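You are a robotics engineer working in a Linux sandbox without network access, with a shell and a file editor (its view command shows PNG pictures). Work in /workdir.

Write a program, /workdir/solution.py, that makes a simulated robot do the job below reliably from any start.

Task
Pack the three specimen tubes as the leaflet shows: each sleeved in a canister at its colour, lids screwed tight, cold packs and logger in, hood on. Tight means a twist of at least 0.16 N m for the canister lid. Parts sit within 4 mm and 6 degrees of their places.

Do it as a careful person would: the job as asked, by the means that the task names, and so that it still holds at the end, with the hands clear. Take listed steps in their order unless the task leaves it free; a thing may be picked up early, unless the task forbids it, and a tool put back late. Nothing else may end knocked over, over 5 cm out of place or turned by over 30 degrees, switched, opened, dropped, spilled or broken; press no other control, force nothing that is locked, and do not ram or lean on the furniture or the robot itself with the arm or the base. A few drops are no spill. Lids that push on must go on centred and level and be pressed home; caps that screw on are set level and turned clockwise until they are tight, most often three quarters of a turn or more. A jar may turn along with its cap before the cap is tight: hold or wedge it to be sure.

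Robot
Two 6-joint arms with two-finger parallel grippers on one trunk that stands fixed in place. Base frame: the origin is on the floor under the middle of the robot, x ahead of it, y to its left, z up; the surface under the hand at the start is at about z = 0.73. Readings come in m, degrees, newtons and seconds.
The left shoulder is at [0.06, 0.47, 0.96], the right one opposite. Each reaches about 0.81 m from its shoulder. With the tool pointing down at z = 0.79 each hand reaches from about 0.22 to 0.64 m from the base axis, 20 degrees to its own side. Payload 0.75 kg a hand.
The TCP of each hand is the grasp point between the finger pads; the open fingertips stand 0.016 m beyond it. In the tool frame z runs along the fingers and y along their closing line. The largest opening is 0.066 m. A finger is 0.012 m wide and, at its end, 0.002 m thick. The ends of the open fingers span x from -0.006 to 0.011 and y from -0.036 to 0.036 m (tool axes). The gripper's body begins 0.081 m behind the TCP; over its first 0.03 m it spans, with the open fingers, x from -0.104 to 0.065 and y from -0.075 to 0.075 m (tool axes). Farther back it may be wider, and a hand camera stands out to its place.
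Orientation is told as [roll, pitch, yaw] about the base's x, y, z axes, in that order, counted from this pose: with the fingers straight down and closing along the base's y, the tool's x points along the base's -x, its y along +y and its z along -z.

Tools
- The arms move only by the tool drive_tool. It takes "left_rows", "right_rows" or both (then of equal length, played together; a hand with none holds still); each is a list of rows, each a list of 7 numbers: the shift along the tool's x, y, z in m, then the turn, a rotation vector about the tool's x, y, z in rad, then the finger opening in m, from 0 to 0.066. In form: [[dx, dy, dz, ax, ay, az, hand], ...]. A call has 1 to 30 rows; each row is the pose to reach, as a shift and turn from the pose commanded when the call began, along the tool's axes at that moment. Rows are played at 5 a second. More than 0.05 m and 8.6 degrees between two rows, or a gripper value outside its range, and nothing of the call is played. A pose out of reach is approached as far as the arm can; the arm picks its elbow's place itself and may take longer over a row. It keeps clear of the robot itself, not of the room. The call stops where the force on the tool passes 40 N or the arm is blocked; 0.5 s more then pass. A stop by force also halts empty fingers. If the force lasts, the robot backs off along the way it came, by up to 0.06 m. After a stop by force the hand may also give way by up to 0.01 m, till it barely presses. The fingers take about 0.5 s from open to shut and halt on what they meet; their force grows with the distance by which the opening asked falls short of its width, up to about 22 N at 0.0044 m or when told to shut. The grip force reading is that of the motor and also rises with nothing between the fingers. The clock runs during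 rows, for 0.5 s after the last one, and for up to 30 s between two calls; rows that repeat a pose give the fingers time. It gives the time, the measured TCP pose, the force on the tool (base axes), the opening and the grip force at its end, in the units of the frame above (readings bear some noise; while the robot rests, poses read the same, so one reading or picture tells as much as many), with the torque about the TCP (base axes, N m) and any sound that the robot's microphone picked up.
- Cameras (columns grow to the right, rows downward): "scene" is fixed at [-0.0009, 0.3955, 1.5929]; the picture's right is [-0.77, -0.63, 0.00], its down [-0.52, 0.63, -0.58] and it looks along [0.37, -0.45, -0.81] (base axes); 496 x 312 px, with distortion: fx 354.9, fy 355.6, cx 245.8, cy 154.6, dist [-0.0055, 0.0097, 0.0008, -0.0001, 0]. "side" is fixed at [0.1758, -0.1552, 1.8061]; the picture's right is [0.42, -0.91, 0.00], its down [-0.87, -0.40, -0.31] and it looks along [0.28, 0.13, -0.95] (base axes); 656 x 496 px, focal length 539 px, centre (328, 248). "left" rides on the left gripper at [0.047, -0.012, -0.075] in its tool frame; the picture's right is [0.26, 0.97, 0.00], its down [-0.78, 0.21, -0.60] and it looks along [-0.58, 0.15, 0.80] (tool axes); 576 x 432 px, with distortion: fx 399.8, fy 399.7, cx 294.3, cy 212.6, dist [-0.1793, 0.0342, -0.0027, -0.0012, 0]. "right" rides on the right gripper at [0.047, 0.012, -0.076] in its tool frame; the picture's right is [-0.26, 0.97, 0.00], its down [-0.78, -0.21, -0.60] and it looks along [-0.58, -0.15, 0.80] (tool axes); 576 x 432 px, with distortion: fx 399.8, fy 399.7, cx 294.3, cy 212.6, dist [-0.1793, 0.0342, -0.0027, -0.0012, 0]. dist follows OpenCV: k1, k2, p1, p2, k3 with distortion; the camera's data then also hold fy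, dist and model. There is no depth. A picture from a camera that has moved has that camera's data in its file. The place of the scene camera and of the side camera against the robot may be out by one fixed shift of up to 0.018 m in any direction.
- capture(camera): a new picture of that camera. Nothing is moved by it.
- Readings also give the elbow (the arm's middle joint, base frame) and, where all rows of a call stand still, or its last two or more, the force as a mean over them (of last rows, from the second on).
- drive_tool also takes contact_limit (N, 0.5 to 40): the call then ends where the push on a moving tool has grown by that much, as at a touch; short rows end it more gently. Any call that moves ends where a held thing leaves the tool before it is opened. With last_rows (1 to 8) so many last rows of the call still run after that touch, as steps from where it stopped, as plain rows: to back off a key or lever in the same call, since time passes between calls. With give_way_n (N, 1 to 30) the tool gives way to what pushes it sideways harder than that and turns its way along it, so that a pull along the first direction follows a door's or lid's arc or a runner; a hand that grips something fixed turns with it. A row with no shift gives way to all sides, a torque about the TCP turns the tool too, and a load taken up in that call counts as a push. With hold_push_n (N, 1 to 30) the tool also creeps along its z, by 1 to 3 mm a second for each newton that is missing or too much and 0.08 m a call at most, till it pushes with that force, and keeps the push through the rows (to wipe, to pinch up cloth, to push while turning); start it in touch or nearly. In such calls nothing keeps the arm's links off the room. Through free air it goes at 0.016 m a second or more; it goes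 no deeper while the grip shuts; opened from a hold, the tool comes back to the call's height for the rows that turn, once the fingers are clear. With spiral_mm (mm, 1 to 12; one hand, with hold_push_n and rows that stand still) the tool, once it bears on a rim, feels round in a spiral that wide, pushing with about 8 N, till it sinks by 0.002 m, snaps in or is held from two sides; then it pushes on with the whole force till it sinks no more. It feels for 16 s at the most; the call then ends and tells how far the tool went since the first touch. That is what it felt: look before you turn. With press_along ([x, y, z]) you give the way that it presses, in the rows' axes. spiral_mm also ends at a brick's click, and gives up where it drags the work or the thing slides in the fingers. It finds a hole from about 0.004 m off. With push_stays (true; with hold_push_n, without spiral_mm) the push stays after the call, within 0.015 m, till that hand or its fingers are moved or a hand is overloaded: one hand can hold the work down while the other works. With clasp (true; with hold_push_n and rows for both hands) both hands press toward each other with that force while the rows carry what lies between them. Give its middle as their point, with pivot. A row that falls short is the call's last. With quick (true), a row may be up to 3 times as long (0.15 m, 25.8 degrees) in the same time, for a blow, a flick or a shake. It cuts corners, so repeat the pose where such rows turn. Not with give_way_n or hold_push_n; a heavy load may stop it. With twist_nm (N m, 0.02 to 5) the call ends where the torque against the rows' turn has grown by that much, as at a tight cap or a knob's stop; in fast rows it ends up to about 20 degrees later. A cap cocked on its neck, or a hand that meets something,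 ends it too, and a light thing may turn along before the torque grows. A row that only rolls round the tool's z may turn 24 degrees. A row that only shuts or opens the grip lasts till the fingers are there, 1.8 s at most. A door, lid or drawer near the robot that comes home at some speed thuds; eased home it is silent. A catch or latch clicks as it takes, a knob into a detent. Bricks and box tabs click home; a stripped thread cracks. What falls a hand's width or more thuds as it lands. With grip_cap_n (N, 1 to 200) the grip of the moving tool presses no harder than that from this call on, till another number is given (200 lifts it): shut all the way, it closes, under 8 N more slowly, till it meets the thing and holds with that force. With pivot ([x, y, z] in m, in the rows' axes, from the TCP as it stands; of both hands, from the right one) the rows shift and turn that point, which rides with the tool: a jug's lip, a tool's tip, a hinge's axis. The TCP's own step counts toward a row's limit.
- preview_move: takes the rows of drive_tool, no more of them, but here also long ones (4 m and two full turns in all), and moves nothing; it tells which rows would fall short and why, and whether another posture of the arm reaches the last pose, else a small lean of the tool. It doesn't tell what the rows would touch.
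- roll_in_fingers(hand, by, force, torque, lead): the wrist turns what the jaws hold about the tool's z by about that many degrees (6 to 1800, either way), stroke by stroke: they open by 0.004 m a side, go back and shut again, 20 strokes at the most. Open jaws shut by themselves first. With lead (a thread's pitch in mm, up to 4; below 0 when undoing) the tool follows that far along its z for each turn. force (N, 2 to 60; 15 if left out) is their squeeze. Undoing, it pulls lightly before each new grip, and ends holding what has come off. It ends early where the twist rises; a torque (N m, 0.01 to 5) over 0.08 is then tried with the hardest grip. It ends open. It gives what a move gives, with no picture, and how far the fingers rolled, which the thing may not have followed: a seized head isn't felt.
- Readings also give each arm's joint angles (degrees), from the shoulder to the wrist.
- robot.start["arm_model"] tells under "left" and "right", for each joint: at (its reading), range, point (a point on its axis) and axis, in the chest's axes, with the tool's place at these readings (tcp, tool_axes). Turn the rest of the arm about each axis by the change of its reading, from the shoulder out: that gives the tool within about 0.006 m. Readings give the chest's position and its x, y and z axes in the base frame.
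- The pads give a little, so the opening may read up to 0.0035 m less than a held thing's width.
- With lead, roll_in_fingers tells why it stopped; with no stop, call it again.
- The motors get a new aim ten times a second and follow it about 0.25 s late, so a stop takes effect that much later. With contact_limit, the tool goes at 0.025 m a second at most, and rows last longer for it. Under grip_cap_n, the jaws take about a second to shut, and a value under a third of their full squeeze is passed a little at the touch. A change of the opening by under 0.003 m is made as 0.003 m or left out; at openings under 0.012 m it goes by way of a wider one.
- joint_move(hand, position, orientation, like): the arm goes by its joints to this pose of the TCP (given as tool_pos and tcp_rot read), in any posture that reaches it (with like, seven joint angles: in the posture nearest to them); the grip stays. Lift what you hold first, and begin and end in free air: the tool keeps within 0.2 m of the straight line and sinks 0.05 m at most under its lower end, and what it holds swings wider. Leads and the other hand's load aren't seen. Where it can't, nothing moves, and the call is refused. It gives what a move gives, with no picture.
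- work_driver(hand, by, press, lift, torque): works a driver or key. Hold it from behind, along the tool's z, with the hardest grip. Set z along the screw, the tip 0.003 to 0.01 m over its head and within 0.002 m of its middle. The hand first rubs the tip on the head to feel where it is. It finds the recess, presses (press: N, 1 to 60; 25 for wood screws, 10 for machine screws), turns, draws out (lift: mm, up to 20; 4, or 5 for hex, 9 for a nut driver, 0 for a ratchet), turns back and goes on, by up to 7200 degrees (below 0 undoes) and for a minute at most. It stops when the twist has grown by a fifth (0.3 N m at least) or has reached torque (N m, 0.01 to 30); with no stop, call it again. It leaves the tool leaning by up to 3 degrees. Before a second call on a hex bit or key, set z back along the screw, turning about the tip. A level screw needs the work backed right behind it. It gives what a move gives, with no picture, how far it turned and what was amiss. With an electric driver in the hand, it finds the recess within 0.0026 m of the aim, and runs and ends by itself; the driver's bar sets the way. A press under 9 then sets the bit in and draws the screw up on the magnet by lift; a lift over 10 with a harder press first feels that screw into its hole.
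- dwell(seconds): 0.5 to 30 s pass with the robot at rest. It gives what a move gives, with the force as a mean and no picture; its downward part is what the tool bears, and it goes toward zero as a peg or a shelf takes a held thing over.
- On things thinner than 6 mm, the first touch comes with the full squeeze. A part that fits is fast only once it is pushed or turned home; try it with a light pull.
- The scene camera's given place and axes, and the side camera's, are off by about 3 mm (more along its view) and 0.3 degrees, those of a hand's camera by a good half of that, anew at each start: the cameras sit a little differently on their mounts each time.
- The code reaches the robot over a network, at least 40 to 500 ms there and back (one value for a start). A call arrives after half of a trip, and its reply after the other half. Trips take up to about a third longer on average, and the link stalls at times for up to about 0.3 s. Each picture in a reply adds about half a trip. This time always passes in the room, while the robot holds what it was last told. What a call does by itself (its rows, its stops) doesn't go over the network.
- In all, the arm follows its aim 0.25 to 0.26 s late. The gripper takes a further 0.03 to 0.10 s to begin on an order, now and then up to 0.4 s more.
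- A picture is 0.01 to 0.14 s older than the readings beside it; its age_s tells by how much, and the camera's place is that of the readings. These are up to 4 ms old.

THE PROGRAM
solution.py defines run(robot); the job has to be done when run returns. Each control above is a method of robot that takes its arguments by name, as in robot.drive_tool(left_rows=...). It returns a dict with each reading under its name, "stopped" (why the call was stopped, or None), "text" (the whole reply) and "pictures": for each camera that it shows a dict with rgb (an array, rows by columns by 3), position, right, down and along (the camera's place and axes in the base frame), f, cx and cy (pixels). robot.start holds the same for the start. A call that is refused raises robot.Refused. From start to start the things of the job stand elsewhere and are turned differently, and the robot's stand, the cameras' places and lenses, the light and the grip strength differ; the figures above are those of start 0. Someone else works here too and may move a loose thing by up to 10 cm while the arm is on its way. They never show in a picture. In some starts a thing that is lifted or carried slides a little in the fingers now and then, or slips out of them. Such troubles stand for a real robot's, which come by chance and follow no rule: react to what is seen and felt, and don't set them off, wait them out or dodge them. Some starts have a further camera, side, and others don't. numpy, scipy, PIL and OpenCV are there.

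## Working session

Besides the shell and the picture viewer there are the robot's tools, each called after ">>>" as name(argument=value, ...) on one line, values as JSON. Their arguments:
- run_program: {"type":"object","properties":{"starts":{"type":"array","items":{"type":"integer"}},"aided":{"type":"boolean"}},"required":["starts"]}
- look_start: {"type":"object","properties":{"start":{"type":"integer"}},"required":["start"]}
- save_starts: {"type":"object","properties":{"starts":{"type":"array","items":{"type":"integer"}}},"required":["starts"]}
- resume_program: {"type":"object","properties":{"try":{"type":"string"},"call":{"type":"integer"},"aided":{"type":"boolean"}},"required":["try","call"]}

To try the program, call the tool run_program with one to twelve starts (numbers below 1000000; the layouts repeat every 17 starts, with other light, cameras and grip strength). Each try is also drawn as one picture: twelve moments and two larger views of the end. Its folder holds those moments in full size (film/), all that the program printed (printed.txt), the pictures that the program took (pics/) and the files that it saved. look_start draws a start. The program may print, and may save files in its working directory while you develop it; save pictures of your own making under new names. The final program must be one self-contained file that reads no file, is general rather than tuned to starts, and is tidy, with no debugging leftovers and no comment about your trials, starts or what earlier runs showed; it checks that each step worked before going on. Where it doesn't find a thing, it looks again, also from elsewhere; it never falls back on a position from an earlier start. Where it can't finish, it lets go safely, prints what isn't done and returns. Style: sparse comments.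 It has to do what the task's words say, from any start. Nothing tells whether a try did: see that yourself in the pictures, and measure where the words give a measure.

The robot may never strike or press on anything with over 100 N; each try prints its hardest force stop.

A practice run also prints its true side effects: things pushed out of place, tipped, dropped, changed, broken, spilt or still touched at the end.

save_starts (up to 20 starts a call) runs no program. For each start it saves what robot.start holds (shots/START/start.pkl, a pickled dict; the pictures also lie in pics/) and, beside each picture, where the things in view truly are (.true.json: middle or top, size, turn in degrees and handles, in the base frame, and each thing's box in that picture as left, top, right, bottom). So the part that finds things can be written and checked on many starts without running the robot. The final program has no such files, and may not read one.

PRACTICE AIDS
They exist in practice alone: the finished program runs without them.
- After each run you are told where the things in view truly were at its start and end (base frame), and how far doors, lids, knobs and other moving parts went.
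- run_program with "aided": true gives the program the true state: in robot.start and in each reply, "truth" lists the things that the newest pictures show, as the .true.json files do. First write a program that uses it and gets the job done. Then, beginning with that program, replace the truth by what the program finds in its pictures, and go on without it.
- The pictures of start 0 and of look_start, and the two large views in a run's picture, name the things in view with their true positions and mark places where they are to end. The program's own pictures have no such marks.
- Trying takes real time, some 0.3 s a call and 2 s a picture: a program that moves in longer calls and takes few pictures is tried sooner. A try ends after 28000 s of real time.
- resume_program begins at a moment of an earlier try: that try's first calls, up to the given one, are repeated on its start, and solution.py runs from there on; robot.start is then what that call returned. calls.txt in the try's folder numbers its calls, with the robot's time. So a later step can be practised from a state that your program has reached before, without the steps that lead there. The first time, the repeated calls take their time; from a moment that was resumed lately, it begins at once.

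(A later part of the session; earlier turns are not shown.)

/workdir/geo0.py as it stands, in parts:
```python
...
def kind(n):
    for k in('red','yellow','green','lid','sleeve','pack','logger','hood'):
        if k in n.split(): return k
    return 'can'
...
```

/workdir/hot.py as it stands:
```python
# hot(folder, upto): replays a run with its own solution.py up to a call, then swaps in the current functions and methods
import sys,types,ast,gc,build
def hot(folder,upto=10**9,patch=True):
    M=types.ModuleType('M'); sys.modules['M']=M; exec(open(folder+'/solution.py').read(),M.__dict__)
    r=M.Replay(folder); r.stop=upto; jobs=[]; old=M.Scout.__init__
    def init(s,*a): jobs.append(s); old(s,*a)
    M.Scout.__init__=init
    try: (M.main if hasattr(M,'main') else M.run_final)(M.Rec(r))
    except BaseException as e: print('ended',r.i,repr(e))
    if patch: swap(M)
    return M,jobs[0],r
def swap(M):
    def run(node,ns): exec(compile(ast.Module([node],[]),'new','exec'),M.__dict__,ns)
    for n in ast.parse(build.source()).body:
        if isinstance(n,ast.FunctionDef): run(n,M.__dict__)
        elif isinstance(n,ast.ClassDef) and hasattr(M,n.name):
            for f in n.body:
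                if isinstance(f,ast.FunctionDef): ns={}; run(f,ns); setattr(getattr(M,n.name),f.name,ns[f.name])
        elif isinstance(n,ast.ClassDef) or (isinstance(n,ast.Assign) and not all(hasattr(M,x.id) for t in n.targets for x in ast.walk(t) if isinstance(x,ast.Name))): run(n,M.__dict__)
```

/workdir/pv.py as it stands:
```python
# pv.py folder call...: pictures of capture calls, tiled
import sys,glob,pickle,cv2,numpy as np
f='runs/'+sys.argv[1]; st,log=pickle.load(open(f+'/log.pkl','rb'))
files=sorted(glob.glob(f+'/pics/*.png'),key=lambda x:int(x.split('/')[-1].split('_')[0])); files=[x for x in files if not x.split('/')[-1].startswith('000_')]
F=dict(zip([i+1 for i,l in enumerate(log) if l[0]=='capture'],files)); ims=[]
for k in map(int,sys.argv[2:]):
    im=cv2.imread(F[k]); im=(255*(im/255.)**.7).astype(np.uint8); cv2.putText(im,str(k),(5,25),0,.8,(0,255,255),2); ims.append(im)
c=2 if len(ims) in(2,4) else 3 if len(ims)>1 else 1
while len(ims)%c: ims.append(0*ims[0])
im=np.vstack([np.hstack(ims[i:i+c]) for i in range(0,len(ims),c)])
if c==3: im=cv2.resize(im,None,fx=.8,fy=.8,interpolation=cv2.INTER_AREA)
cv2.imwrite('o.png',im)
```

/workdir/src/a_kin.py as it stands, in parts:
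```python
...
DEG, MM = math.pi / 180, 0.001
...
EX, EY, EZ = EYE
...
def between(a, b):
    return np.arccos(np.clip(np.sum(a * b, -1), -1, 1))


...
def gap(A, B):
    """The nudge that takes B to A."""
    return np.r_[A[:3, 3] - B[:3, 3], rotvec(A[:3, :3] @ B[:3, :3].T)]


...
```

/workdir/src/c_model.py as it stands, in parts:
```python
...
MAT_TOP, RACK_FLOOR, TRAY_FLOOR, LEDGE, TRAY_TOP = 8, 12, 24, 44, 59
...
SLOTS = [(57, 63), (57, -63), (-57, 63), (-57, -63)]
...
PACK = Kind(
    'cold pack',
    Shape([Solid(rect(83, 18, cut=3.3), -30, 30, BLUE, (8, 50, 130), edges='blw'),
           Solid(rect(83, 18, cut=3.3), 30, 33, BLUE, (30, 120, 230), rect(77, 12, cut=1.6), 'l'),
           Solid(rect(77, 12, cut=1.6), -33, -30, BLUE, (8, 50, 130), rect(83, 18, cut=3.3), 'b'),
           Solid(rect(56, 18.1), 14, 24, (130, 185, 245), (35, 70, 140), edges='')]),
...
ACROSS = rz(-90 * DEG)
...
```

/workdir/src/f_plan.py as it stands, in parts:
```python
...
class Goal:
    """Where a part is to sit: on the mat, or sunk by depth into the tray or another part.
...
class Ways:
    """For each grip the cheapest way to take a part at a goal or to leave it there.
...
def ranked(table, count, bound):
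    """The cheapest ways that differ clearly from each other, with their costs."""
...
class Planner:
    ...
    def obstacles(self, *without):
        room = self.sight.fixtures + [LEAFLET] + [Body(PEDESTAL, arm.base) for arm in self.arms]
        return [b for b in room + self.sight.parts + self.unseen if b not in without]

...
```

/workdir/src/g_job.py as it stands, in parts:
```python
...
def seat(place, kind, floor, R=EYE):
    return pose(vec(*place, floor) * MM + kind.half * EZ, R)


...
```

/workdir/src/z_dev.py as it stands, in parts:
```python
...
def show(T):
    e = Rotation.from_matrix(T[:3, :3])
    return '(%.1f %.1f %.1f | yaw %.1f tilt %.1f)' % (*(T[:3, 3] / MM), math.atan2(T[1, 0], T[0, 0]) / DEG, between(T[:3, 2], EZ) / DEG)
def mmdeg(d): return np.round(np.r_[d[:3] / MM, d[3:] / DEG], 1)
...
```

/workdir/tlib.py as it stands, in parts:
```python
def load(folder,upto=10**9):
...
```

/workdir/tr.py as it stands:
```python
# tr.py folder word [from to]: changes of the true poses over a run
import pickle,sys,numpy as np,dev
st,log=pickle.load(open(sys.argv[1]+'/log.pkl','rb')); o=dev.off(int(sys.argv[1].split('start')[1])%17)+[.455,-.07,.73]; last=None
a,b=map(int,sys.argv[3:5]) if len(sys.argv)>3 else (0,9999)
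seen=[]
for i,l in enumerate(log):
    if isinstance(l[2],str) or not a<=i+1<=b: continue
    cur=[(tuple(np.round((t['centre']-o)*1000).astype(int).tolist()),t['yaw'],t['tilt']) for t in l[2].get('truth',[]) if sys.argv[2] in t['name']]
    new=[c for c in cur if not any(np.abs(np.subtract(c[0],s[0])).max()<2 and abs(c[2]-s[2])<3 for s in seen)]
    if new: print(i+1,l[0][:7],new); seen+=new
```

```bash
cd /workdir && sed -n 770,1015p runs/013_start20/notes.txt | grep -v '^#.*drive_tool $\|^servo\|^settle\|^move' | cut -c1-200 | sed 's/  */ /g' | head -90; python tr.py runs/013_start20 red 280 480 | head -40
```

```text
put red tube left 2 (-0.9 79.8 86.0 | yaw -120.0 tilt 0.0) rise 8 tilt 36
#306 capture left
#307 capture right
 inside (-0.8 79.7 64.1 | yaw 90.0 tilt 0.9)
measure red tube 2 0.53 154 [ 2.2 -1.5 -0.9 -0.8 -1. -0. ] (1.9 76.9 164.5 | yaw -120.1 tilt 1.5)
#309 capture left
#310 capture right
 inside (-0.8 79.7 64.1 | yaw 90.0 tilt 0.9)
measure red tube 2 0.56 150 [ 0. 0. 0.1 -0.2 0.1 0.1] (-0.3 79.3 164.2 | yaw -120.0 tilt 0.3)
 down to 57 miss [ -5.02 4. -12.24] [ 3. -5.2 5.6] None
#315 capture left
#316 capture right
 inside (-0.5 79.5 64.1 | yaw 90.0 tilt 0.9)
measure red tube 2 0.54 145 [-0.9 0.9 0.2 1.3 1.2 -0. ] (-1.2 79.6 165.7 | yaw -120.2 tilt 1.4)
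 down to 57 miss [ -4.28 4.21 -12.25] [0.5 0.7 5.7] None
 down to 57 miss [ -5.28 3.45 -12.23] [ 4. -4. 4.8] None
 down to 57 miss [ -4.31 3.12 -12.25] [0.4 0. 5.2] None
 down to 57 miss [ -4.74 4.38 -12.26] [ 5.4 -6.7 7.2] None
 down to 57 miss [ -3.71 4.12 -12.24] [ 4.1 -5.9 6.5] None
#337 capture left
#338 capture right
 inside (-0.5 79.5 64.1 | yaw 90.0 tilt 0.9)
measure red tube 2 0.57 146 [-2.4 2.4 0.5 3.5 3.2 -0.1] (-3.4 80.3 163.9 | yaw -120.4 tilt 4.5)
#340 capture left
#341 capture right
 inside (-0.5 79.5 64.1 | yaw 90.0 tilt 0.9)
measure red tube 2 0.57 144 [ 0. -0.2 -0.2 0.1 0.5 0.1] (0.2 78.5 159.6 | yaw -119.9 tilt 0.5)
 down to 57 miss [ -3.98 3.4 -11.87] [-0.2 0. 4.7] None
 down to 57 miss [ -3.73 4.09 -12.17] [ 3.5 -4.2 4.9] None
 down to 57 miss [ -5.21 4.98 -11.79] [ 2.5 -3. 4.8] None
 down to 57 miss [ -4.16 3.51 -11.97] [-0.7 0.7 4.8] None
 down to 57 miss [ -3.46 2.84 -12.06] [-3.3 3.5 4.1] None
SETBACK the red tube does not go in
plan red tube 1.2 held goal
put red tube left 2 (-0.9 79.8 82.0 | yaw -135.0 tilt 0.0) rise 4 tilt 41
#361 capture left
#362 capture right
 inside (1.3 77.9 64.1 | yaw 90.0 tilt 0.9)
measure red tube 2 0.54 147 [-0.8 1.1 -0.1 1.8 1.3 0.1] (-1.8 80.2 164.0 | yaw -134.8 tilt 2.2)
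#364 capture left
#365 capture right
 inside (1.6 77.4 64.0 | yaw 90.0 tilt 0.9)
measure red tube 2 0.55 153 [-0. 0.1 0.1 0.1 0. -0. ] (2.0 76.9 163.5 | yaw -134.8 tilt 0.2)
 down to 57 miss [ -1.41 4.16 -11.95] [-0.5 0.6 3.5] None
#370 capture left
#371 capture right
 inside (1.7 77.3 64.0 | yaw 90.0 tilt 0.9)
measure red tube 2 0.56 150 [-0.2 -0.1 0. 0. 0. -0. ] (2.2 76.8 165.3 | yaw -134.9 tilt 0.3)
 down to 57 miss [ -2.42 4.48 -12.09] [-0.7 -0.2 2.4] None
 down to 57 miss [ -2.12 4.07 -11.79] [-1.9 2.4 3.7] None
 down to 57 miss [ -2.73 4.13 -11.99] [ 1. -0.9 1.9] None
 down to 57 miss [ -2.63 4.77 -12.19] [ 3.9 -4.5 6. ] None
 down to 57 miss [ -1.89 3.96 -12.37] [ 0.4 -0.8 1.3] None
#387 capture left
#388 capture right
 inside (1.5 77.5 64.1 | yaw 90.0 tilt 0.9)
measure red tube 2 0.56 147 [-1. 1.3 -0.1 2.2 1.4 0. ] (0.6 78.1 164.1 | yaw -135.2 tilt 2.5)
#390 capture left
#391 capture right
 inside (1.5 77.6 64.1 | yaw 90.0 tilt 0.9)
measure red tube 2 0.54 151 [ 0.2 -0.1 0. -0.1 -0.1 0. ] (0.9 76.1 163.0 | yaw -135.1 tilt 0.4)
 down to 57 miss [ -3. 4.32 -11.98] [ 4.1 -4.3 6.2] None
 down to 57 miss [ -3.05 3.72 -11.99] [ 0.8 -1.4 2.9] None
 down to 57 miss [ -2.91 3.83 -11.59] [ 1.7 -2.1 4.6] None
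 down to 57 miss [ -1.44 4.13 -11.58] [-1.3 1.9 2.9] None
 down to 57 miss [ -1.91 3.66 -11.97] [-2.7 1.8 0.1] None
SETBACK the red tube does not go in
280 drive_t [((105, 290, 56), -90.0, 0)]
302 drive_t [((105, 290, 100), -90.0, 0)]
304 drive_t [((2, 76, 164), -120.0, 1)]
308 drive_t [((-1, 79, 164), -120.0, 0)]
311 drive_t [((-1, 80, 156), -120.0, 0)]
312 drive_t [((0, 78, 155), -120.0, 0)]
313 drive_t [((2, 76, 148), -120.0, 1)]
314 drive_t [((-1, 78, 166), -120.0, 2)]
318 drive_t [((-1, 80, 153), -120.0, 1)]
324 drive_t [((4, 78, 148), -121.0, 1)]
326 drive_t [((-2, 81, 155), -120.0, 3)]
327 drive_t [((-3, 81, 152), -120.0, 3)]
328 drive_t [((1, 78, 148), -120.0, 1)]
329 drive_t [((-4, 78, 156), -120.0, 3)]
330 drive_t [((-1, 77, 160), -120.0, 2)]
331 drive_t [((-2, 77, 158), -120.0, 2)]
333 drive_t [((-2, 78, 154), -121.0, 4)]
334 drive_t [((0, 79, 155), -120.0, 4)]
335 drive_t [((2, 76, 148), -121.0, 5)]
336 drive_t [((-3, 80, 164), -121.0, 6)]
351 drive_t [((-2, 78, 155), -121.0, 1)]
355 drive_t [((2, 74, 148), -121.0, 1)]
356 drive_t [((0, 79, 157), -121.0, 3)]
360 drive_t [((-2, 80, 164), -136.0, 3)]
366 drive_t [((2, 76, 153), -136.0, 1)]
367 drive_t [((2, 75, 155), -136.0, 0)]
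371 capture [((2, 76, 166), -136.0, 0)]
376 drive_t [((3, 78, 156), -137.0, 1)]
377 drive_t [((4, 75, 148), -137.0, 1)]
379 drive_t [((0, 77, 157), -137.0, 2)]
382 drive_t [((0, 75, 155), -137.0, 3)]
383 drive_t [((2, 72, 148), -137.0, 1)]
384 drive_t [((2, 76, 156), -137.0, 3)]
385 drive_t [((4, 72, 148), -137.0, 2)]
400 drive_t [((2, 74, 157), -137.0, 1)]
407 drive_t [((3, 76, 169), -107.0, 0)]
420 drive_t [((4, 76, 155), -107.0, 1)]
421 drive_t [((6, 74, 148), -107.0, 0)]
429 drive_t [((5, 74, 157), -107.0, 1)]
431 drive_t [((6, 72, 148), -108.0, 0)]
```

```bash
cd /workdir && python pv.py 013_start20 309 310 361 362; python tr.py runs/013_start20 sleeve 100 320 | tail -22; awk '/STEP sleeves/{f=1} /STEP tubes/{f=0} f' runs/013_start20/notes.txt | grep -v '^#.*drive_tool $\|^servo\|^settle\|^move\|^at' | cut -c1-200 | sed 's/  */ /g' | tail -42; grep 'found sleeve' runs/013_start20/notes.txt
```

```text
192 drive_t [((-162, 116, 61), -56.0, 2)]
195 drive_t [((-161, 114, 52), -56.0, 2)]
198 drive_t [((-161, 116, 46), -56.0, 0)]
206 drive_t [((-160, 116, 68), -56.0, 0)]
208 drive_t [((-4, 0, 141), -53.0, 1)]
209 drive_t [((-4, 0, 143), -53.0, 1)]
212 drive_t [((0, -1, 135), -53.0, 1)]
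213 drive_t [((-1, 0, 137), -53.0, 1)]
214 drive_t [((-2, 0, 133), -53.0, 1)]
215 drive_t [((-2, 0, 116), -53.0, 1)]
216 drive_t [((0, 1, 78), -53.0, 0)]
217 drive_t [((0, 0, 66), -47.0, 0)]
226 drive_t [((56, 482, 39), 174.0, 90)]
229 drive_t [((99, 376, 159), 106.0, 91)]
230 drive_t [((21, 106, 163), -123.0, 166)]
231 drive_t [((1, 78, 145), -136.0, 178)]
236 drive_t [((-2, 78, 144), -136.0, 179)]
239 drive_t [((-2, 78, 135), -136.0, 179)]
240 drive_t [((-2, 79, 115), -135.0, 179)]
241 drive_t [((-2, 79, 77), -135.0, 179)]
242 drive_t [((-1, 79, 66), -136.0, 180)]
293 drive_t [((-1, -2, 66), -46.0, 0)]
measure sleeve 1 0.33 194 [ 0.6 0. 0.2 -0.9 -1. -0. ] (-160.4 115.2 61.1 | yaw -30.0 tilt 1.4)
 down to 0 miss [-0.52 0.3 -0.18] [ 3.1 -3.2 0. ] None
#200 capture left
left sleeve 0.49 125 [-0.2 0.5 0.2 -1.2 -0.5 -0. ]
plan sleeve 1.3 goal
#203 capture right
pick sleeve right 0.68 111 [-0.2 -0.1 0.4 0.3 -0.2 0.1] (-160.4 115.4 46.6 | yaw -29.9 tilt 1.2) tilt 1
grasp sleeve 35.1
#207 capture right
measure sleeve 1 0.55 159 [ 1.6 0.8 -0.4 1.6 -0.4 0.1] (-158.6 116.4 67.7 | yaw -29.8 tilt 1.5)
plan sleeve 0.7 held goal
put sleeve right 2 (-0.4 0.4 74.0 | yaw -30.0 tilt 0.0) rise 8 tilt 2
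#210 capture right
#211 capture left
 inside (-0.1 -0.1 56.0 | yaw -179.9 tilt 0.4)
measure sleeve 2 0.57 213 [-0.9 -0.4 0.4 -0.2 1. 0. ] (-3.1 0.8 142.6 | yaw -30.1 tilt 1.0)
 down to 50 miss [0.55 0.21 0.11] [-1.5 -1.9 -1.5] None
 down to 8 miss [-0.95 -1.02 -3.57] [-4.6 -4.1 -0.4] None
#219 capture right
#220 capture left
left sleeve 0.65 153 [ 0.4 0.3 -0.2 -0.5 0. 0. ]
plan sleeve 4.4 goal
#223 capture left
pick sleeve left 0.55 104 [-0.2 1. 0.4 -0.1 0. 0.1] (57.6 483.0 18.2 | yaw -3.0 tilt 89.9) tilt 27
grasp sleeve 34.2
#227 capture left
measure sleeve 1 0.33 163 [ 0.5 0.6 -0.5 -0.4 0.3 -1.4] (56.0 484.1 38.9 | yaw -4.4 tilt 89.6)
plan sleeve 2.6 held goal
put sleeve left 2 (0.1 78.0 78.0 | yaw 90.0 tilt 0.0) rise 12 tilt 63
#234 capture left
#235 capture right
 inside (0.2 78.9 56.1 | yaw -179.5 tilt 1.0)
measure sleeve 2 0.45 222 [ 2.9 -0. 1.6 0.9 -1.2 -0.2] (2.4 77.6 146.0 | yaw 89.7 tilt 1.3)
#237 capture left
#238 capture right
 inside (0.0 79.1 56.0 | yaw -179.4 tilt 1.0)
measure sleeve 2 0.47 223 [ 0. 0. 0.2 0.2 -0.1 -0. ] (-1.2 77.9 143.1 | yaw 89.7 tilt 0.1)
 down to 50 miss [0.6 0.18 0.54] [ 3.1 -5.8 -1.2] None
 down to 12 miss [0.71 0.48 1.16] [ 2.6 -7.6 -2.1] None
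#244 capture left
#245 capture right
left sleeve 0.49 174 [-0.9 0.7 -1.9 0.5 -0.7 -0. ]
found sleeve (-0.1 335.9 45.9 | yaw 0.5 tilt 0.1) 0.59
found sleeve (30.1 210.1 45.9 | yaw -0.1 tilt 0.1) 0.55
found sleeve (57.9 482.0 17.7 | yaw -3.1 tilt 90.0) 0.58
```

View /workdir/o.png

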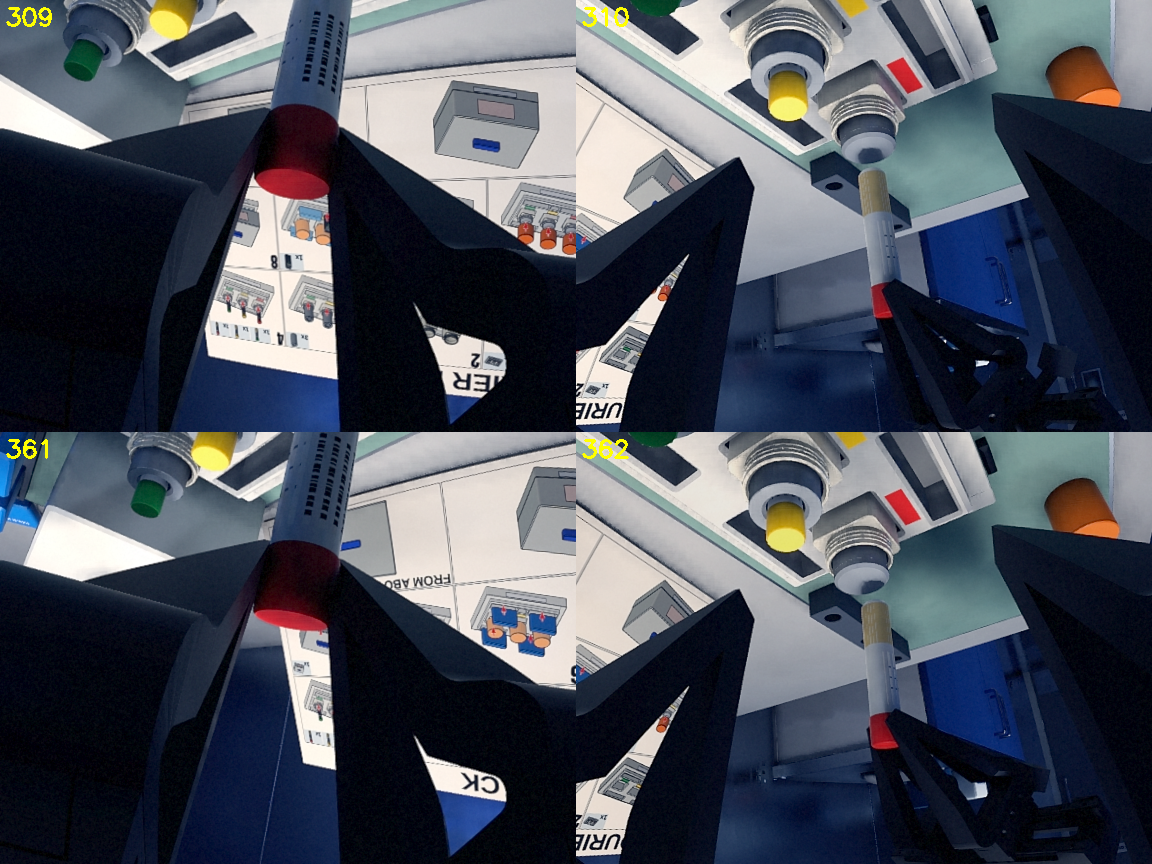

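```bash
cd /workdir && sed -n 1095,1420p runs/013_start25/notes.txt | grep -v '^#.*drive_tool $\|^servo\|^settle\|^move\|capture\|^at grip\|^seed\|flip' | cut -c1-200 | sed 's/  */ /g' | tail -62; sed -n 1385,1404p runs/013_start25/notes.txt | cut -c1-150;  python tr.py runs/013_start25 pack 440 600 | tail -12
```

```text
homes cold pack [(0.0, np.float64(0.09)), (0.0, np.float64(0.05)), (np.float64(0.38), np.float64(0.42)), (np.float64(0.44), np.float64(0.59))]
found cold pack (-233.1 -213.0 9.1 | yaw -90.1 tilt 90.0) 0.61
plan cold pack 6.1 meet
pick cold pack right 0.57 186 [-0.1 -0.5 0.4 0.1 0.5 -0. ] (-233.2 -213.5 9.5 | yaw -90.2 tilt 89.5) tilt 0
#515 preview_move 
#516 preview_move 
straddle [0.0, 2.7]
grasp cold pack 65.3
measure cold pack 1 0.51 233 [-0.2 1.9 0.1 -1.3 0.1 0.1] (-233.0 -212.2 28.6 | yaw -90.1 tilt 89.1)
plan cold pack 5.4 held meet
#523 joint_move 
measure cold pack 2 0.6 376 [-0.7 -1.3 0.1 0.5 -1. -1.1] (-126.6 -83.6 230.7 | yaw -150.4 tilt 36.3)
grasp cold pack 17.2
 gave 38 [ 2. -0.9 -2.1]
measure cold pack 2 0.75 250 [ 0.1 -0.5 -0.5 -0.1 -0.7 -0.7] (-125.3 -86.2 239.7 | yaw -151.4 tilt 38.0)
plan cold pack 1.5 held goal
put cold pack left 2 (57.0 63.0 61.0 | yaw 90.0 tilt 0.0) rise 4 tilt 49
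measure cold pack 2 0.74 130 [-0.4 0.1 -3.2 2.3 -0.1 -0. ] (54.5 61.7 101.0 | yaw 89.8 tilt 2.6)
measure cold pack 2 0.74 130 [-0.2 -0.1 -0.1 0.1 0.1 0.1] (55.4 61.8 104.4 | yaw 90.1 tilt 0.4)
 down to 22 miss [-0.38 -0.52 1.39] [-0.4 -0.7 -2.3] None
 down to 4 miss [-0.57 -0.08 0.08] [ 1.9 0.1 -1.6] None
left cold pack 0.74 90 [ 0.7 -0.7 -0.5 0.2 -0.3 -0.1]
plan cold pack 6.3 meet
pick cold pack right 0.38 79 [ 0.5 1.4 0.2 -0.1 0.1 0.3] (-96.6 -341.7 45.2 | yaw -89.9 tilt 0.1) tilt 14
grasp cold pack 17.2
measure cold pack 1 0.32 75 [ 0.5 0.1 0.1 -1. -0.2 -0.2] (-99.0 -342.1 71.6 | yaw -90.4 tilt 1.1)
plan cold pack 5.2 held meet
measure cold pack 2 0.53 148 [-1.4 -1.1 1.5 -0.9 0.1 -0.8] (-173.3 35.4 209.8 | yaw -139.0 tilt 7.7)
grasp cold pack 17.2
 gave 39 [2.2 7.1 2. ]
measure cold pack 2 0.69 122 [-0.3 -0.5 0.6 2.4 -2.4 0.6] (-174.1 35.0 211.1 | yaw -138.3 tilt 8.9)
plan cold pack 1.5 held goal
put cold pack left 2 (-57.0 63.0 57.0 | yaw -90.0 tilt 0.0) rise 0 tilt 59
measure cold pack 2 0.71 186 [-0.1 0.6 -2. -3. -0.1 -0.5] (-58.0 62.3 103.2 | yaw -90.5 tilt 2.8)
 down to 22 miss [-0.2 -0.69 -0.58] [ 0.4 0.8 -0.1] None
 down to 0 miss [-0.46 0.05 -0.4 ] [0. 0.4 0.4] None
left cold pack 0.75 164 [ 0.8 -0.6 0.2 -0.2 -0.9 0.2]
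plan cold pack 6.5 goal
pick cold pack right 0.74 62 [ 0.6 -0. 0.2 -0.2 -0.1 -0.2] (-96.4 -227.0 45.2 | yaw -90.4 tilt 0.3) tilt 35
grasp cold pack 17.5
measure cold pack 1 0.43 54 [ 0.2 0.4 -1.4 1. 0.6 0.1] (-95.0 -226.0 71.0 | yaw -90.0 tilt 1.1)
plan cold pack 2.3 held goal
put cold pack right 2 (57.0 -63.0 57.0 | yaw 90.0 tilt 0.0) rise 0 tilt 35
measure cold pack 2 0.64 145 [-0.5 -0.7 -0.1 -1.1 -0.3 -0.3] (58.4 -64.8 107.7 | yaw 89.3 tilt 1.1)
 down to 22 miss [-0.4 -2.98 -9.2 ] [-0.6 -0.8 2.9] None
measure cold pack 2 0.62 141 [-0.5 -0.1 0. -0.3 0.2 0.1] (58.2 -65.1 104.4 | yaw 89.8 tilt 0.5)
 down to 22 miss [-0.62 -2.19 -8.01] [4.1 1.5 4.6] None
 down to 22 miss [-0.58 -2.88 -9.99] [-4.2 -2.5 4. ] None
 down to 22 miss [-1.8 1.18 -1.1 ] [ 4.8 2.7 -0.6] None
 down to 0 miss [-1. -0.73 -1.97] [3.8 2.1 0.7] None
left cold pack 0.7 92 [ 1.6 -0.6 -0.3 -1. -0.5 0. ]
plan cold pack 3.6 goal
pick cold pack right 0.65 52 [ 0. 0.2 -0.1 -0. -0. 0.1] (-189.0 -340.5 40.9 | yaw 102.8 tilt 0.0) tilt 14
grasp cold pack 17.2
measure cold pack 1 0.5 60 [-0.5 -2.7 4.2 -3.9 -1. -0.9] (-192.0 -344.2 76.2 | yaw 101.6 tilt 4.1)
plan cold pack 2.4 held goal
#619 drive_tool stopped in row 6 (right hand): the held thing left the tool; the commanded pose is now the measured one
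SETBACK stopped in row 6 (right hand): the held thing left the tool; the commanded pose is now the measured one
lose cold pack (-193.6 -342.8 124.9 | yaw 101.6 tilt 4.0)
#622 joint_move 
below cold pack [np.float64(0.13)]
search ['cold pack'] [-0.28 -0.46 -0.07 -0.22]
servo right [ 0.29 -0.44  0.32 -0.18 -0.23  0.64] [ 0.  1.  1.  1. -1. -1.] [-1.3  0.5  1.  -0.1 -0.2 -0.3]
#613 capture right
pick cold pack right 0.65 52 [ 0.   0.2 -0.1 -0.  -0.   0.1] (-189.0 -340.5 40.9 | yaw 102.8 tilt 0.0) tilt 14
#614 drive_tool 
servo right [ 0.19 -0.1   0.11  0.01 -0.23  0.42] [ 1.  1.  1.  1. -1. -1.] [-0.3  0.7  0.2  0.  -0.1 -0.3]
at grip [-0.3  0.7  0.2  0.  -0.1 -0.3] [ 2.1  0.7 -1.7]
#615 drive_tool 
grasp cold pack 17.2
#616 drive_tool 
#617 capture right
measure cold pack 1 0.5 60 [-0.5 -2.7  4.2 -3.9 -1.  -0.9] (-192.0 -344.2 76.2 | yaw 101.6 tilt 4.1)
plan cold pack 2.4 held goal
move left 25 [-11.31 -29.33  23.81   0.    95.52 -11.31]
#618 drive_tool 
servo left [ 0.01  0.18 -0.07 -0.11 -0.15  0.15] [ 1. -1.  1. -1.  1.  1.] [ 1.  -0.6 -0.3 -0.1 -0.  -0.2]
move right 27 [ 46.88  51.3  -41.56  10.67  69.44 -49.07]
#619 drive_tool stopped in row 6 (right hand): the held thing left the tool; the commanded pose is now the measured one
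SETBACK stopped in row 6 (right hand): the held thing left the tool; the commanded pose is now the measured one
#620 drive_tool 
lose cold pack (-193.6 -342.8 124.9 | yaw 101.6 tilt 4.0)
573 drive_t [((-57, 63, 79), -89.0, 1)]
574 drive_t [((-57, 62, 57), -89.0, 0)]
583 drive_t [((-96, -227, 73), -89.0, 2)]
585 drive_t [((-54, -169, 181), -19.0, 40)]
586 drive_t [((36, -82, 229), 90.0, 2)]
587 drive_t [((58, -64, 108), 90.0, 1)]
592 drive_t [((59, -63, 102), 90.0, 2)]
593 drive_t [((59, -63, 99), 90.0, 1)]
594 drive_t [((58, -63, 96), 90.0, 1)]
595 drive_t [((58, -61, 88), 90.0, 2)]
596 drive_t [((59, -64, 105), 90.0, 1)]
600 drive_t [((60, -63, 97), 90.0, 1)]
```

```bash
cd /workdir && grep 'found cold\|found log' runs/013_start28/notes.txt; sed -n 1174,1550p runs/013_start31/notes.txt | grep -v '^#.*drive_tool $\|^servo\|^settle\|^move\|capture\|^at grip\|^seed\|flip' | cut -c1-200 | sed 's/  */ /g' | head -90
```

```text
found cold pack (-97.0 -343.1 45.0 | yaw -90.0 tilt 0.0) 0.64
found cold pack (-97.3 -227.1 45.0 | yaw -90.4 tilt 0.1) 0.63
found cold pack (-152.9 -227.0 45.0 | yaw -90.4 tilt 0.0) 0.59
found logger (-154.4 -59.7 46.0 | yaw -89.3 tilt 0.0) 0.52
found cold pack (-139.7 -446.7 33.0 | yaw -4.8 tilt 0.2) 0.61
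STEP cold packs in
plan cold pack 6.3 meet
pick cold pack right 0.61 188 [ 0.9 -0.7 2.7 0.5 0.3 -0.8] (-185.1 -476.4 11.9 | yaw -45.4 tilt 90.4) tilt 7
#535 preview_move 
#536 preview_move 
straddle [4.7, 2.3]
grasp cold pack 64.8
measure cold pack 1 0.15 196 [ 0.7 -0. 2.1 2.7 3.3 -3.2] (-184.8 -477.3 37.7 | yaw -48.6 tilt 89.3)
plan cold pack 5.8 held meet
#542 joint_move 
measure cold pack 2 0.19 273 [ -2.7 -0.2 -14.9 -0.5 2.6 -2.3] (-185.3 84.8 203.2 | yaw -169.9 tilt 72.9)
grasp cold pack 0.0
SETBACK missed the cold pack in the other hand
plan cold pack 5.8 held meet
measure cold pack 2 0.2 306 [ 1. -0.3 2.6 2.2 -9.8 -5.9] (-181.5 83.1 225.1 | yaw -173.6 tilt 71.9)
grasp cold pack 0.0
SETBACK missed the cold pack in the other hand
plan cold pack 5.8 held meet
measure cold pack 2 0.21 296 [ 1.3 -0.1 1.8 1.4 -12.3 -6.3] (-181.7 84.4 224.4 | yaw -174.0 tilt 73.1)
#570 drive_tool stopped in row 16 (right hand): the held thing left the tool; the commanded pose is now the measured one
SETBACK stopped in row 16 (right hand): the held thing left the tool; the commanded pose is now the measured one
lose cold pack (-180.8 84.7 224.2 | yaw -174.1 tilt 73.0)
REFUSED joint_move it found no way there; nothing moved
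SETBACK joint_move was refused: it found no way there; nothing moved
#575 joint_move 
below cold pack [np.float64(0.01)]
search ['cold pack'] [-0.28 -0.02 -0.06 0.2 ]
homes cold pack [(0.0, 0.0), (0.0, 0.0), (0.0, 0.0), (0.0, 0.0)]
found cold pack (-179.5 188.8 17.0 | yaw -106.4 tilt 90.0) 0.57
plan cold pack 6.5 meet
pick cold pack right 0.71 75 [ 0.2 0.2 0.5 0.1 -0.1 -0.3] (-96.5 -343.1 45.4 | yaw -90.2 tilt 0.1) tilt 14
grasp cold pack 17.7
measure cold pack 1 0.67 41 [-0.6 -1.1 -0.2 -1. -0. 0.1] (-103.5 -346.1 69.7 | yaw -90.4 tilt 1.3)
plan cold pack 5.2 held meet
measure cold pack 2 0.62 163 [ 0.5 -1. -0.4 -2.2 2.6 0.7] (-197.7 84.1 210.9 | yaw -173.2 tilt 18.5)
grasp cold pack 17.1
 gave 30 [-0.1 -0.2 -0.2]
measure cold pack 2 0.71 131 [-1.9 -0.3 0.7 0.4 -4.9 -1.1] (-199.5 83.7 212.5 | yaw -174.2 tilt 21.1)
plan cold pack 1.6 held goal
put cold pack left 2 (57.0 63.0 57.0 | yaw 90.0 tilt 0.0) rise 0 tilt 51
measure cold pack 2 0.71 130 [-0.1 1.5 -0.6 1.5 -1.8 -0.7] (58.0 64.3 107.4 | yaw 89.5 tilt 2.6)
 down to 22 miss [-1.36 -0.03 -3.27] [ 2.4 -2. -1.2] None
 down to 0 miss [-0.8 -0.56 -1. ] [ 0.6 -0.1 -1.6] None
left cold pack 0.76 74 [-0. -0.1 -0.7 0.2 -0.5 -0.5]
plan cold pack 8.1 meet
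pick cold pack left 0.74 192 [1.2 0.6 0.5 0. 0.3 0. ] (-178.2 189.5 17.5 | yaw -106.4 tilt 89.7) tilt 7
#623 preview_move 
#624 preview_move 
straddle [5.0, 2.3]
grasp cold pack 65.1
measure cold pack 1 0.56 187 [-0.3 -2.1 -0.5 0.8 -0.4 0. ] (-173.7 184.3 38.9 | yaw -106.2 tilt 90.3)
plan cold pack 9.7 held meet
measure cold pack 2 0.53 317 [-3. -1.2 -2.4 -0.1 0.6 -0.7] (-129.3 70.8 229.5 | yaw -45.4 tilt 35.6)
grasp cold pack 17.4
 gave 50 [-0.3 0.7 -0.9]
measure cold pack 2 0.68 252 [ 0.4 -0.8 0.8 -1.2 -0.7 1.5] (-131.7 72.7 232.3 | yaw -43.8 tilt 35.7)
plan cold pack 5.1 held meet
SETBACK left hand out of reach, approached as far as the arm can: row 4 (row 4: the arm would meet the robot's body; short by 0.006 m and 0.0 degrees)
plan cold pack 4.9 held goal
#650 joint_move 
put cold pack right 2 (-57.0 63.0 77.0 | yaw 90.0 tilt 0.0) rise 20 tilt 21
measure cold pack 2 0.73 141 [-0.1 0.2 -1. -0.4 -0.1 -1.2] (-57.2 62.0 99.7 | yaw 88.5 tilt 0.6)
 down to 22 miss [-0.01 1.4 2.75] [-3. -2.3 -1.9] None
 down to 20 miss [-1.22 -0.13 -0.86] [ 2.1 3.7 -0.3] None
left cold pack 0.72 113 [ 0.8 0. 0.4 0.1 -0.5 0.3]
plan cold pack 5.0 goal
pick cold pack right 0.77 50 [ 0.9 0.1 0. 0. 0. -0.7] (-96.5 -227.0 45.0 | yaw -90.1 tilt 0.1) tilt 28
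grasp cold pack 17.4
measure cold pack 1 0.73 42 [-0.4 -1.2 0.2 -0.7 -0.1 -0. ] (-99.4 -227.6 70.7 | yaw -90.3 tilt 0.6)
plan cold pack 3.8 held goal
put cold pack right 2 (57.0 -63.0 77.0 | yaw 90.0 tilt 0.0) rise 20 tilt 28
measure cold pack 2 0.73 112 [-0.3 0.3 -0.1 -0.5 0.7 0.2] (56.4 -63.4 107.2 | yaw 90.1 tilt 0.8)
 down to 22 miss [0.14 2.33 3.81] [ 4.3 2. -1.5] None
 down to 20 miss [0.14 1.93 1.79] [ 1.1 0.8 -0.9] None
left cold pack 0.72 73 [-0.3 0.7 -0.5 -0.5 -0.2 -0.2]
plan cold pack 3.1 goal
pick cold pack right 0.7 52 [-0.5 -0.4 -0.2 -0.1 -0. 0.9] (-193.9 -279.4 40.8 | yaw 92.1 tilt 0.0) tilt 0
grasp cold pack 17.4
measure cold pack 1 0.68 42 [-0.7 -0.1 -0.4 -0. -0. -0.2] (-195.2 -279.1 59.9 | yaw 92.1 tilt 0.2)
plan cold pack 2.7 held goal
put cold pack right 2 (-57.0 -63.0 81.0 | yaw 90.0 tilt 0.0) rise 24 tilt 0
measure cold pack 2 0.6 174 [ 0.5 0.5 1.5 -0.4 -1.3 -0. ] (-55.7 -63.2 104.3 | yaw 89.7 tilt 1.2)
 down to 24 miss [0.17 1.28 3.57] [ 6.7 6.7 -0.7] None
left cold pack 0.71 127 [ 0.3 -0.5 0.3 0.1 -0.5 0.3]
STEP logger in
plan logger 2.8 goal
```

```bash
cd /workdir && python tr.py runs/013_start25 pack 612 630; python tr.py runs/013_start31 pack 520 580; python pv.py 013_start31 534 541 545 546; python - <<'E'
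import pickle
s,log=pickle.load(open('runs/013_start25/log.pkl','rb'))
print(log[618][2]['text'][:700]); print([ (i+1,log[i][0]) for i in range(612,625)])
s,log=pickle.load(open('runs/013_start31/log.pkl','rb'))
print([ (i+1,log[i][0][:4]) for i in range(530,550)])
E
```

```text
612 drive_t [((-189, -341, 41), 103.0, 0), ((58, 63, 57), -89.0, 0), ((-56, 62, 57), -89.0, 0), ((59, -63, 57), 90.0, 0)]
616 drive_t [((-192, -341, 72), 103.0, 1)]
619 drive_t [((-237, -752, -595), -59.0, 130)]
620 drive_t [((-172, -807, -721), -68.0, 90)]
520 drive_t [((-185, -475, 12), 135.0, 93), ((-194, -279, 41), -88.0, 0), ((-97, -343, 45), -90.0, 0), ((-97, -227, 45), -90.0, 0)]
537 drive_t [((-179, -474, 18), 139.0, 79)]
538 drive_t [((-185, -472, 24), 127.0, 66)]
540 drive_t [((-186, -474, 47), 127.0, 66)]
544 drive_t [((-54, -296, 170), -139.0, 74)]
545 drive_t [((-180, 81, 233), 4.0, 50)]
546 drive_t [((-180, 82, 231), 4.0, 50)]
550 drive_t [((-179, 80, 232), 2.0, 47)]
555 drive_t [((-180, 80, 235), 1.0, 46)]
560 drive_t [((-180, 79, 237), 0.0, 45)]
570 drive_t [((-179, 189, 17), 74.0, 90)]
clock: 1593.5
left_tool_pos: [0.261, 0.4294, 1.0798]
left_tcp_rot: [-0.1, -0.1, -0.1]
left_wrist_force: [-0.1, -0.2, -0.7]
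left_moment: [-0.03, -0.06, -0.03]
left_width: 0.066
left_grip_force: 0.0
left_joint angles: [11.3, -29.1, 0.0, 113.6, 0.1, 95.4, 11.1]
left_elbow: [-0.032, 0.4883, 1.251]
right_tool_pos: [0.3054, -0.2838, 0.8749]
right_tcp_rot: [0.9, -11.9, 105.7]
right_wrist_force: [1.2, -0.1, 0.5]
right_moment: [0.01, 0.19, -0.01]
right_width: 0.0
right_grip_force: 25.4
right_joint angles: [29.7, 1.1, 0.0, 127.9, 15.3, 50.1, -85.9]
right_elbow: [0.117, -0.4381, 1.259]
right joints allow a turn about the tool's z of: [260.0, -90.0]
chest position: [0.0001, -0.0, 0.9601]
chest axes: [[1
[(613, 'capture'), (614, 'drive_tool'), (615, 'drive_tool'), (616, 'drive_tool'), (617, 'capture'), (618, 'drive_tool'), (619, 'drive_tool'), (620, 'drive_tool'), (621, 'drive_tool'), (622, 'joint_move'), (623, 'drive_tool'), (624, 'capture'), (625, 'drive_tool')]
[(531, 'driv'), (532, 'capt'), (533, 'driv'), (534, 'capt'), (535, 'prev'), (536, 'prev'), (537, 'driv'), (538, 'driv'), (539, 'driv'), (540, 'driv'), (541, 'capt'), (542, 'join'), (543, 'driv'), (544, 'driv'), (545, 'driv'), (546, 'driv'), (547, 'driv'), (548, 'capt'), (549, 'capt'), (550, 'driv')]Traceback (most recent call last):
  File "/workdir/pv.py", line 7, in <module>
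    im=cv2.imread(F[k]); im=(255*(im/255.)**.7).astype(np.uint8); cv2.putText(im,str(k),(5,25),0,.8,(0,255,255),2); ims.append(im)
                  ~^^^
KeyError: 545
```

```bash
cd /workdir && grep -n "left the tool" runs/*/notes.txt | grep '#' | cut -c1-110; sed -n 455,485p runs/013_start32/notes.txt | grep -v '^servo'| cut -c1-150;  sed -n 858,880p runs/013_start32/notes.txt | grep -v '^servo' | cut -c1-150
```

```text
runs/006_start0/notes.txt:352:#149 drive_tool stopped in row 24 (right hand): the held thing left the tool; th
runs/006_start0/notes.txt:382:#166 drive_tool stopped in row 6 (right hand): the held thing left the tool; the
runs/006_start2/notes.txt:436:#170 drive_tool stopped in row 27 (right hand): the held thing left the tool; th
runs/006_start2/notes.txt:456:#181 drive_tool stopped in row 22 (right hand): the held thing left the tool; th
runs/006_start2/notes.txt:473:#191 drive_tool stopped in row 18 (right hand): the held thing left the tool; th
runs/006_start9/notes.txt:368:#144 drive_tool stopped in row 25 (right hand): the held thing left the tool; th
runs/006_start9/notes.txt:385:#154 drive_tool stopped in row 23 (right hand): the held thing left the tool; th
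runs/006_start9/notes.txt:405:#165 drive_tool stopped in row 20 (right hand): the held thing left the tool; th
runs/007_start0/notes.txt:1554:#632 drive_tool stopped in row 22 (right hand): the held thing left the tool; t
runs/007_start0/notes.txt:1854:#824 drive_tool stopped in row 25 (right hand): the held thing left the tool; t
runs/007_start0/notes.txt:1877:#839 drive_tool stopped in row 20 (right hand): the held thing left the tool; t
runs/007_start10/notes.txt:698:#290 drive_tool stopped in row 19 (right hand): the held thing left the tool; t
runs/007_start10/notes.txt:721:#302 drive_tool stopped in row 15 (right hand): the held thing left the tool; t
runs/007_start10/notes.txt:738:#312 drive_tool stopped in row 14 (right hand): the held thing left the tool; t
runs/007_start13/notes.txt:900:#383 drive_tool stopped in row 23 (right hand): the held thing left the tool; t
runs/007_start13/notes.txt:918:#394 drive_tool stopped in row 25 (right hand): the held thing left the tool; t
runs/007_start13/notes.txt:942:#407 drive_tool stopped in row 15 (right hand): the held thing left the tool; t
runs/011_start1/notes.txt:182:#48 drive_tool stopped in row 4 (right hand): the held thing left the tool; the 
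runs/011_start14/notes.txt:184:#46 drive_tool stopped in row 3 (right hand): the held thing left the tool; the
runs/013_start25/notes.txt:1401:#619 drive_tool stopped in row 6 (right hand): the held thing left the tool; t
runs/013_start31/notes.txt:1250:#570 drive_tool stopped in row 16 (right hand): the held thing left the tool; 
runs/013_start32/notes.txt:468:#137 drive_tool stopped in row 1 (left hand): the held thing left the tool; the
runs/013_start32/notes.txt:867:#314 drive_tool stopped in row 7 (left hand): the held thing left the tool; the
#131 capture left
pick canister left 0.62 237 [-0.2  0.2 -0.   0.3 -0.2  0.6] (-50.1 210.3 41.1 | yaw 0.3 tilt 0.5) tilt 0
#132 drive_tool 
at grip [-0.4 -0.2 -1.3  0.   0.1  0.1] [ 1.7  0.1 -0.5]
#133 drive_tool 
grasp canister 44.8
#134 drive_tool 
#135 capture left
measure canister 1 0.48 437 [ 0.8  0.  -4.   0.3  0.1  0.2] (-50.4 210.1 55.5 | yaw 0.5 tilt 0.7)
plan canister 3.7 held spot
move left 33 [-53.99  57.91 -45.07   0.93  79.3   36.77]
#136 drive_tool 
#137 drive_tool stopped in row 1 (left hand): the held thing left the tool; the commanded pose is now the measured one
SETBACK stopped in row 1 (left hand): the held thing left the tool; the commanded pose is now the measured one
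#138 drive_tool 
lose canister (-160.3 24.8 82.4 | yaw -90.0 tilt 0.3)
#139 drive_tool 
#140 joint_move 
move left 5 [-52.72  45.97 -43.67   1.6   99.78  26.64]
#141 drive_tool 
#142 capture left
move left 18 [-55.77  46.45 -44.57  -8.42  92.52 -51.35]
#143 drive_tool 
#144 capture left
below canister [np.float64(0.37), np.float64(0.37), np.float64(0.37), np.float64(0.35)]
search ['canister'] [-0.28 -0.02 -0.04  0.14]
move left 7 [-51.26  33.9  -42.7  -18.35 106.34 -51.02]
#145 drive_tool 
#310 drive_tool 
#311 capture left
pick green tube left 0.75 76 [ 0.1  3.9  0.6 -0.2 -0.  -0.1] (104.9 372.4 56.6 | yaw -90.2 tilt 0.2) tilt 56
#312 drive_tool 
at grip [-1.6 -1.3  0.1  0.2  0.5  0.1] [-3.8 -0.8 -0.5]
#313 drive_tool 
grasp green tube 16.8
#314 drive_tool stopped in row 7 (left hand): the held thing left the tool; the commanded pose is now the measured one
SETBACK stopped in row 7 (left hand): the held thing left the tool; the commanded pose is now the measured one
#315 drive_tool 
lose green tube (102.9 371.9 98.5 | yaw -90.3 tilt 0.1)
#316 drive_tool 
#317 joint_move 
move left 14 [ -5.15  49.66 -49.1    1.04  91.4   71.48]
#318 drive_tool 
#319 capture left
move left 23 [-17.75  49.84 -49.45   1.11  91.56 -41.13]
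#320 drive_tool 
#321 capture left
```

```bash
cd /workdir && python pv.py 013_start25 613 617 624 626
```

```text
(no output)
```

View /workdir/o.png

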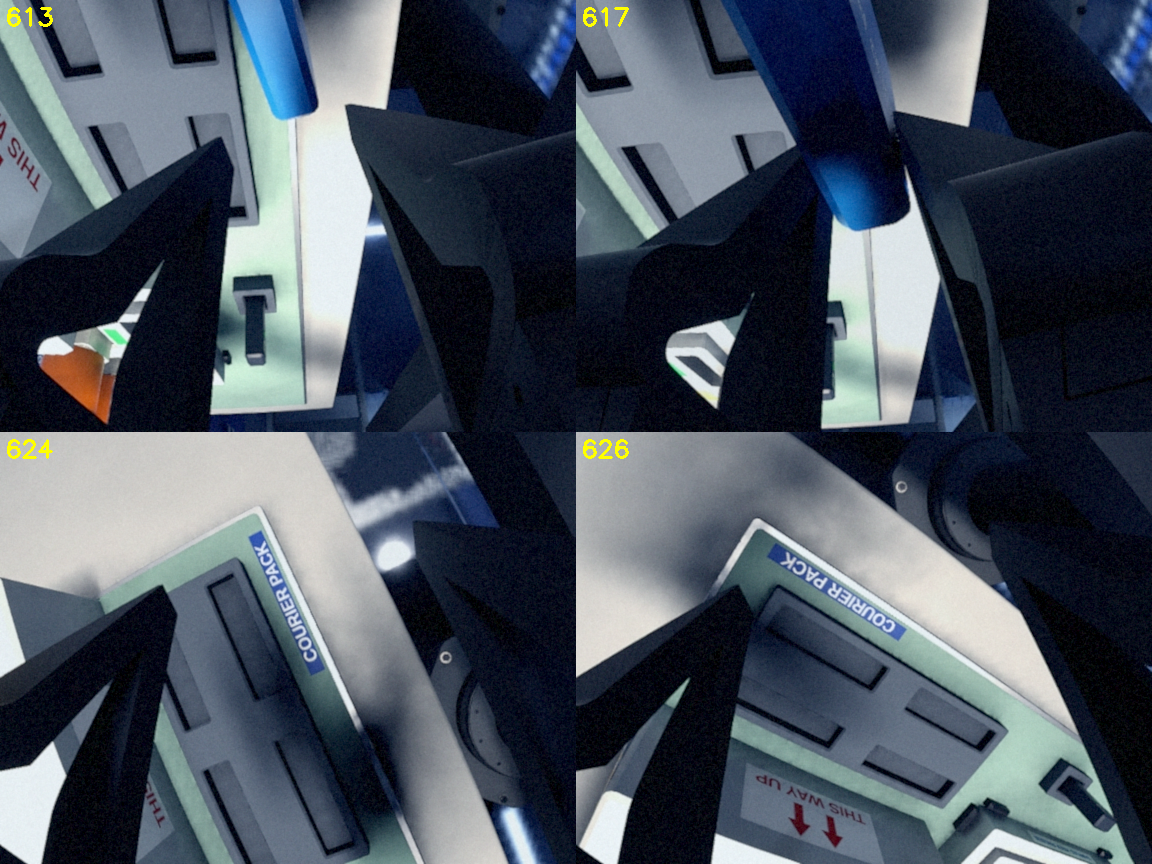

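```bash
cd /workdir && export OMP_NUM_THREADS=1 && cat > h.py <<'E'
from hot import *
import numpy as np,time,pickle
M,J,r=hot('runs/013_start28',patch=False)
globals().update({k:v for k,v in M.__dict__.items() if not k.startswith('__')})
P=J.planner; S=J.sight
for a in J.arms: print(a.name,a.bias/DEG,mmdeg(gap(a.base,a.given_base)),a.base[:3,3])
for p in S.parts: print(p.kind.name,show(p.T),p.placed)
pickle.dump(dict(parts=[(p.kind.name,p.T,p.placed) for p in S.parts],arms=[(a.base,a.bias,a.mount) for a in J.arms]),open('s28.pkl','wb'))
for place in SLOTS:
    goal=Goal(seat(place, PACK, TRAY_FLOOR, ACROSS), 0.035, 0.024, S.tray, lean=True)
    for a in J.arms:
        w=Ways(a,PACK,goal,P.obstacles()); print(place,a.name,[(round(float(c),1),round(between((x.T@x.grip)[:3,2],-EZ)/DEG),round(x.rise/MM)) for c,x in ranked(w,5,60)])
E
time python h.py
```

```text
Stopped (no cold pack can be brought). Not done: cold packs in, logger in, hood on.
left [ 0.03 -0.17 -0.07 -0.07 -1.05  3.69] [  0.9 -14.1   0.    0.1   0.1   0.1] [-0.5   0.54  0.23]
right [ 0.06 -0.18  0.17 -0.75 -0.69 -0.  ] [  3.9 -12.2   3.   -0.3   0.2   0.1] [-0.5  -0.4   0.23]
red tube (-0.3 78.2 77.5 | yaw -105.0 tilt 0.2) True
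yellow tube (0.2 -0.7 77.6 | yaw -75.0 tilt 1.0) True
green tube (1.3 -76.8 77.3 | yaw 120.0 tilt 0.3) True
cold pack (-97.0 -343.1 45.0 | yaw -90.0 tilt 0.0) False
cold pack (-97.3 -227.1 45.0 | yaw -90.4 tilt 0.1) False
cold pack (-152.9 -227.0 45.0 | yaw -90.4 tilt 0.0) False
logger (-154.4 -59.7 46.0 | yaw -89.3 tilt 0.0) False
lid (1.0 0.2 102.2 | yaw 89.9 tilt 2.0) True
lid (0.5 -77.2 100.4 | yaw -44.8 tilt 1.8) True
lid (2.0 79.3 101.1 | yaw 60.1 tilt 0.5) True
canister (-0.2 78.8 55.7 | yaw -90.0 tilt 1.6) True
canister (0.1 0.5 55.7 | yaw -179.3 tilt 1.1) True
canister (1.7 -77.5 56.1 | yaw -89.6 tilt 0.7) True
sleeve (0.0 0.2 65.0 | yaw 60.1 tilt 1.7) True
sleeve (0.5 78.1 65.1 | yaw -0.1 tilt 0.6) True
sleeve (1.7 -77.2 65.9 | yaw -29.9 tilt 1.3) True
hood (40.3 -294.4 70.8 | yaw 90.2 tilt 0.4) False
cold pack (-139.7 -446.7 33.0 | yaw -4.8 tilt 0.2) False
(57, 63) left []
(57, 63) right []
(57, -63) left []
(57, -63) right [(3.2, 35, 0), (3.7, 35, 8), (3.7, 42, 20), (4.5, 42, 24), (4.7, 35, 24)]
(-57, 63) left [(1.9, 49, 0), (2.2, 49, 4), (2.2, 49, 0), (2.3, 63, 0), (2.4, 49, 4)]
(-57, 63) right [(2.5, 28, 20), (2.6, 21, 24), (2.9, 28, 12), (3.1, 28, 24), (3.4, 28, 20)]
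(-57, -63) left [(8.6, 56, 19), (8.8, 50, 22), (9.0, 50, 22), (9.8, 43, 23), (10.1, 50, 23)]
(-57, -63) right [(2.4, 7, 16), (2.5, 7, 12), (2.8, 7, 24), (2.9, 35, 0), (3.0, 7, 20)]
real	4m27.123s
user	4m26.863s
sys	0m0.322s
```

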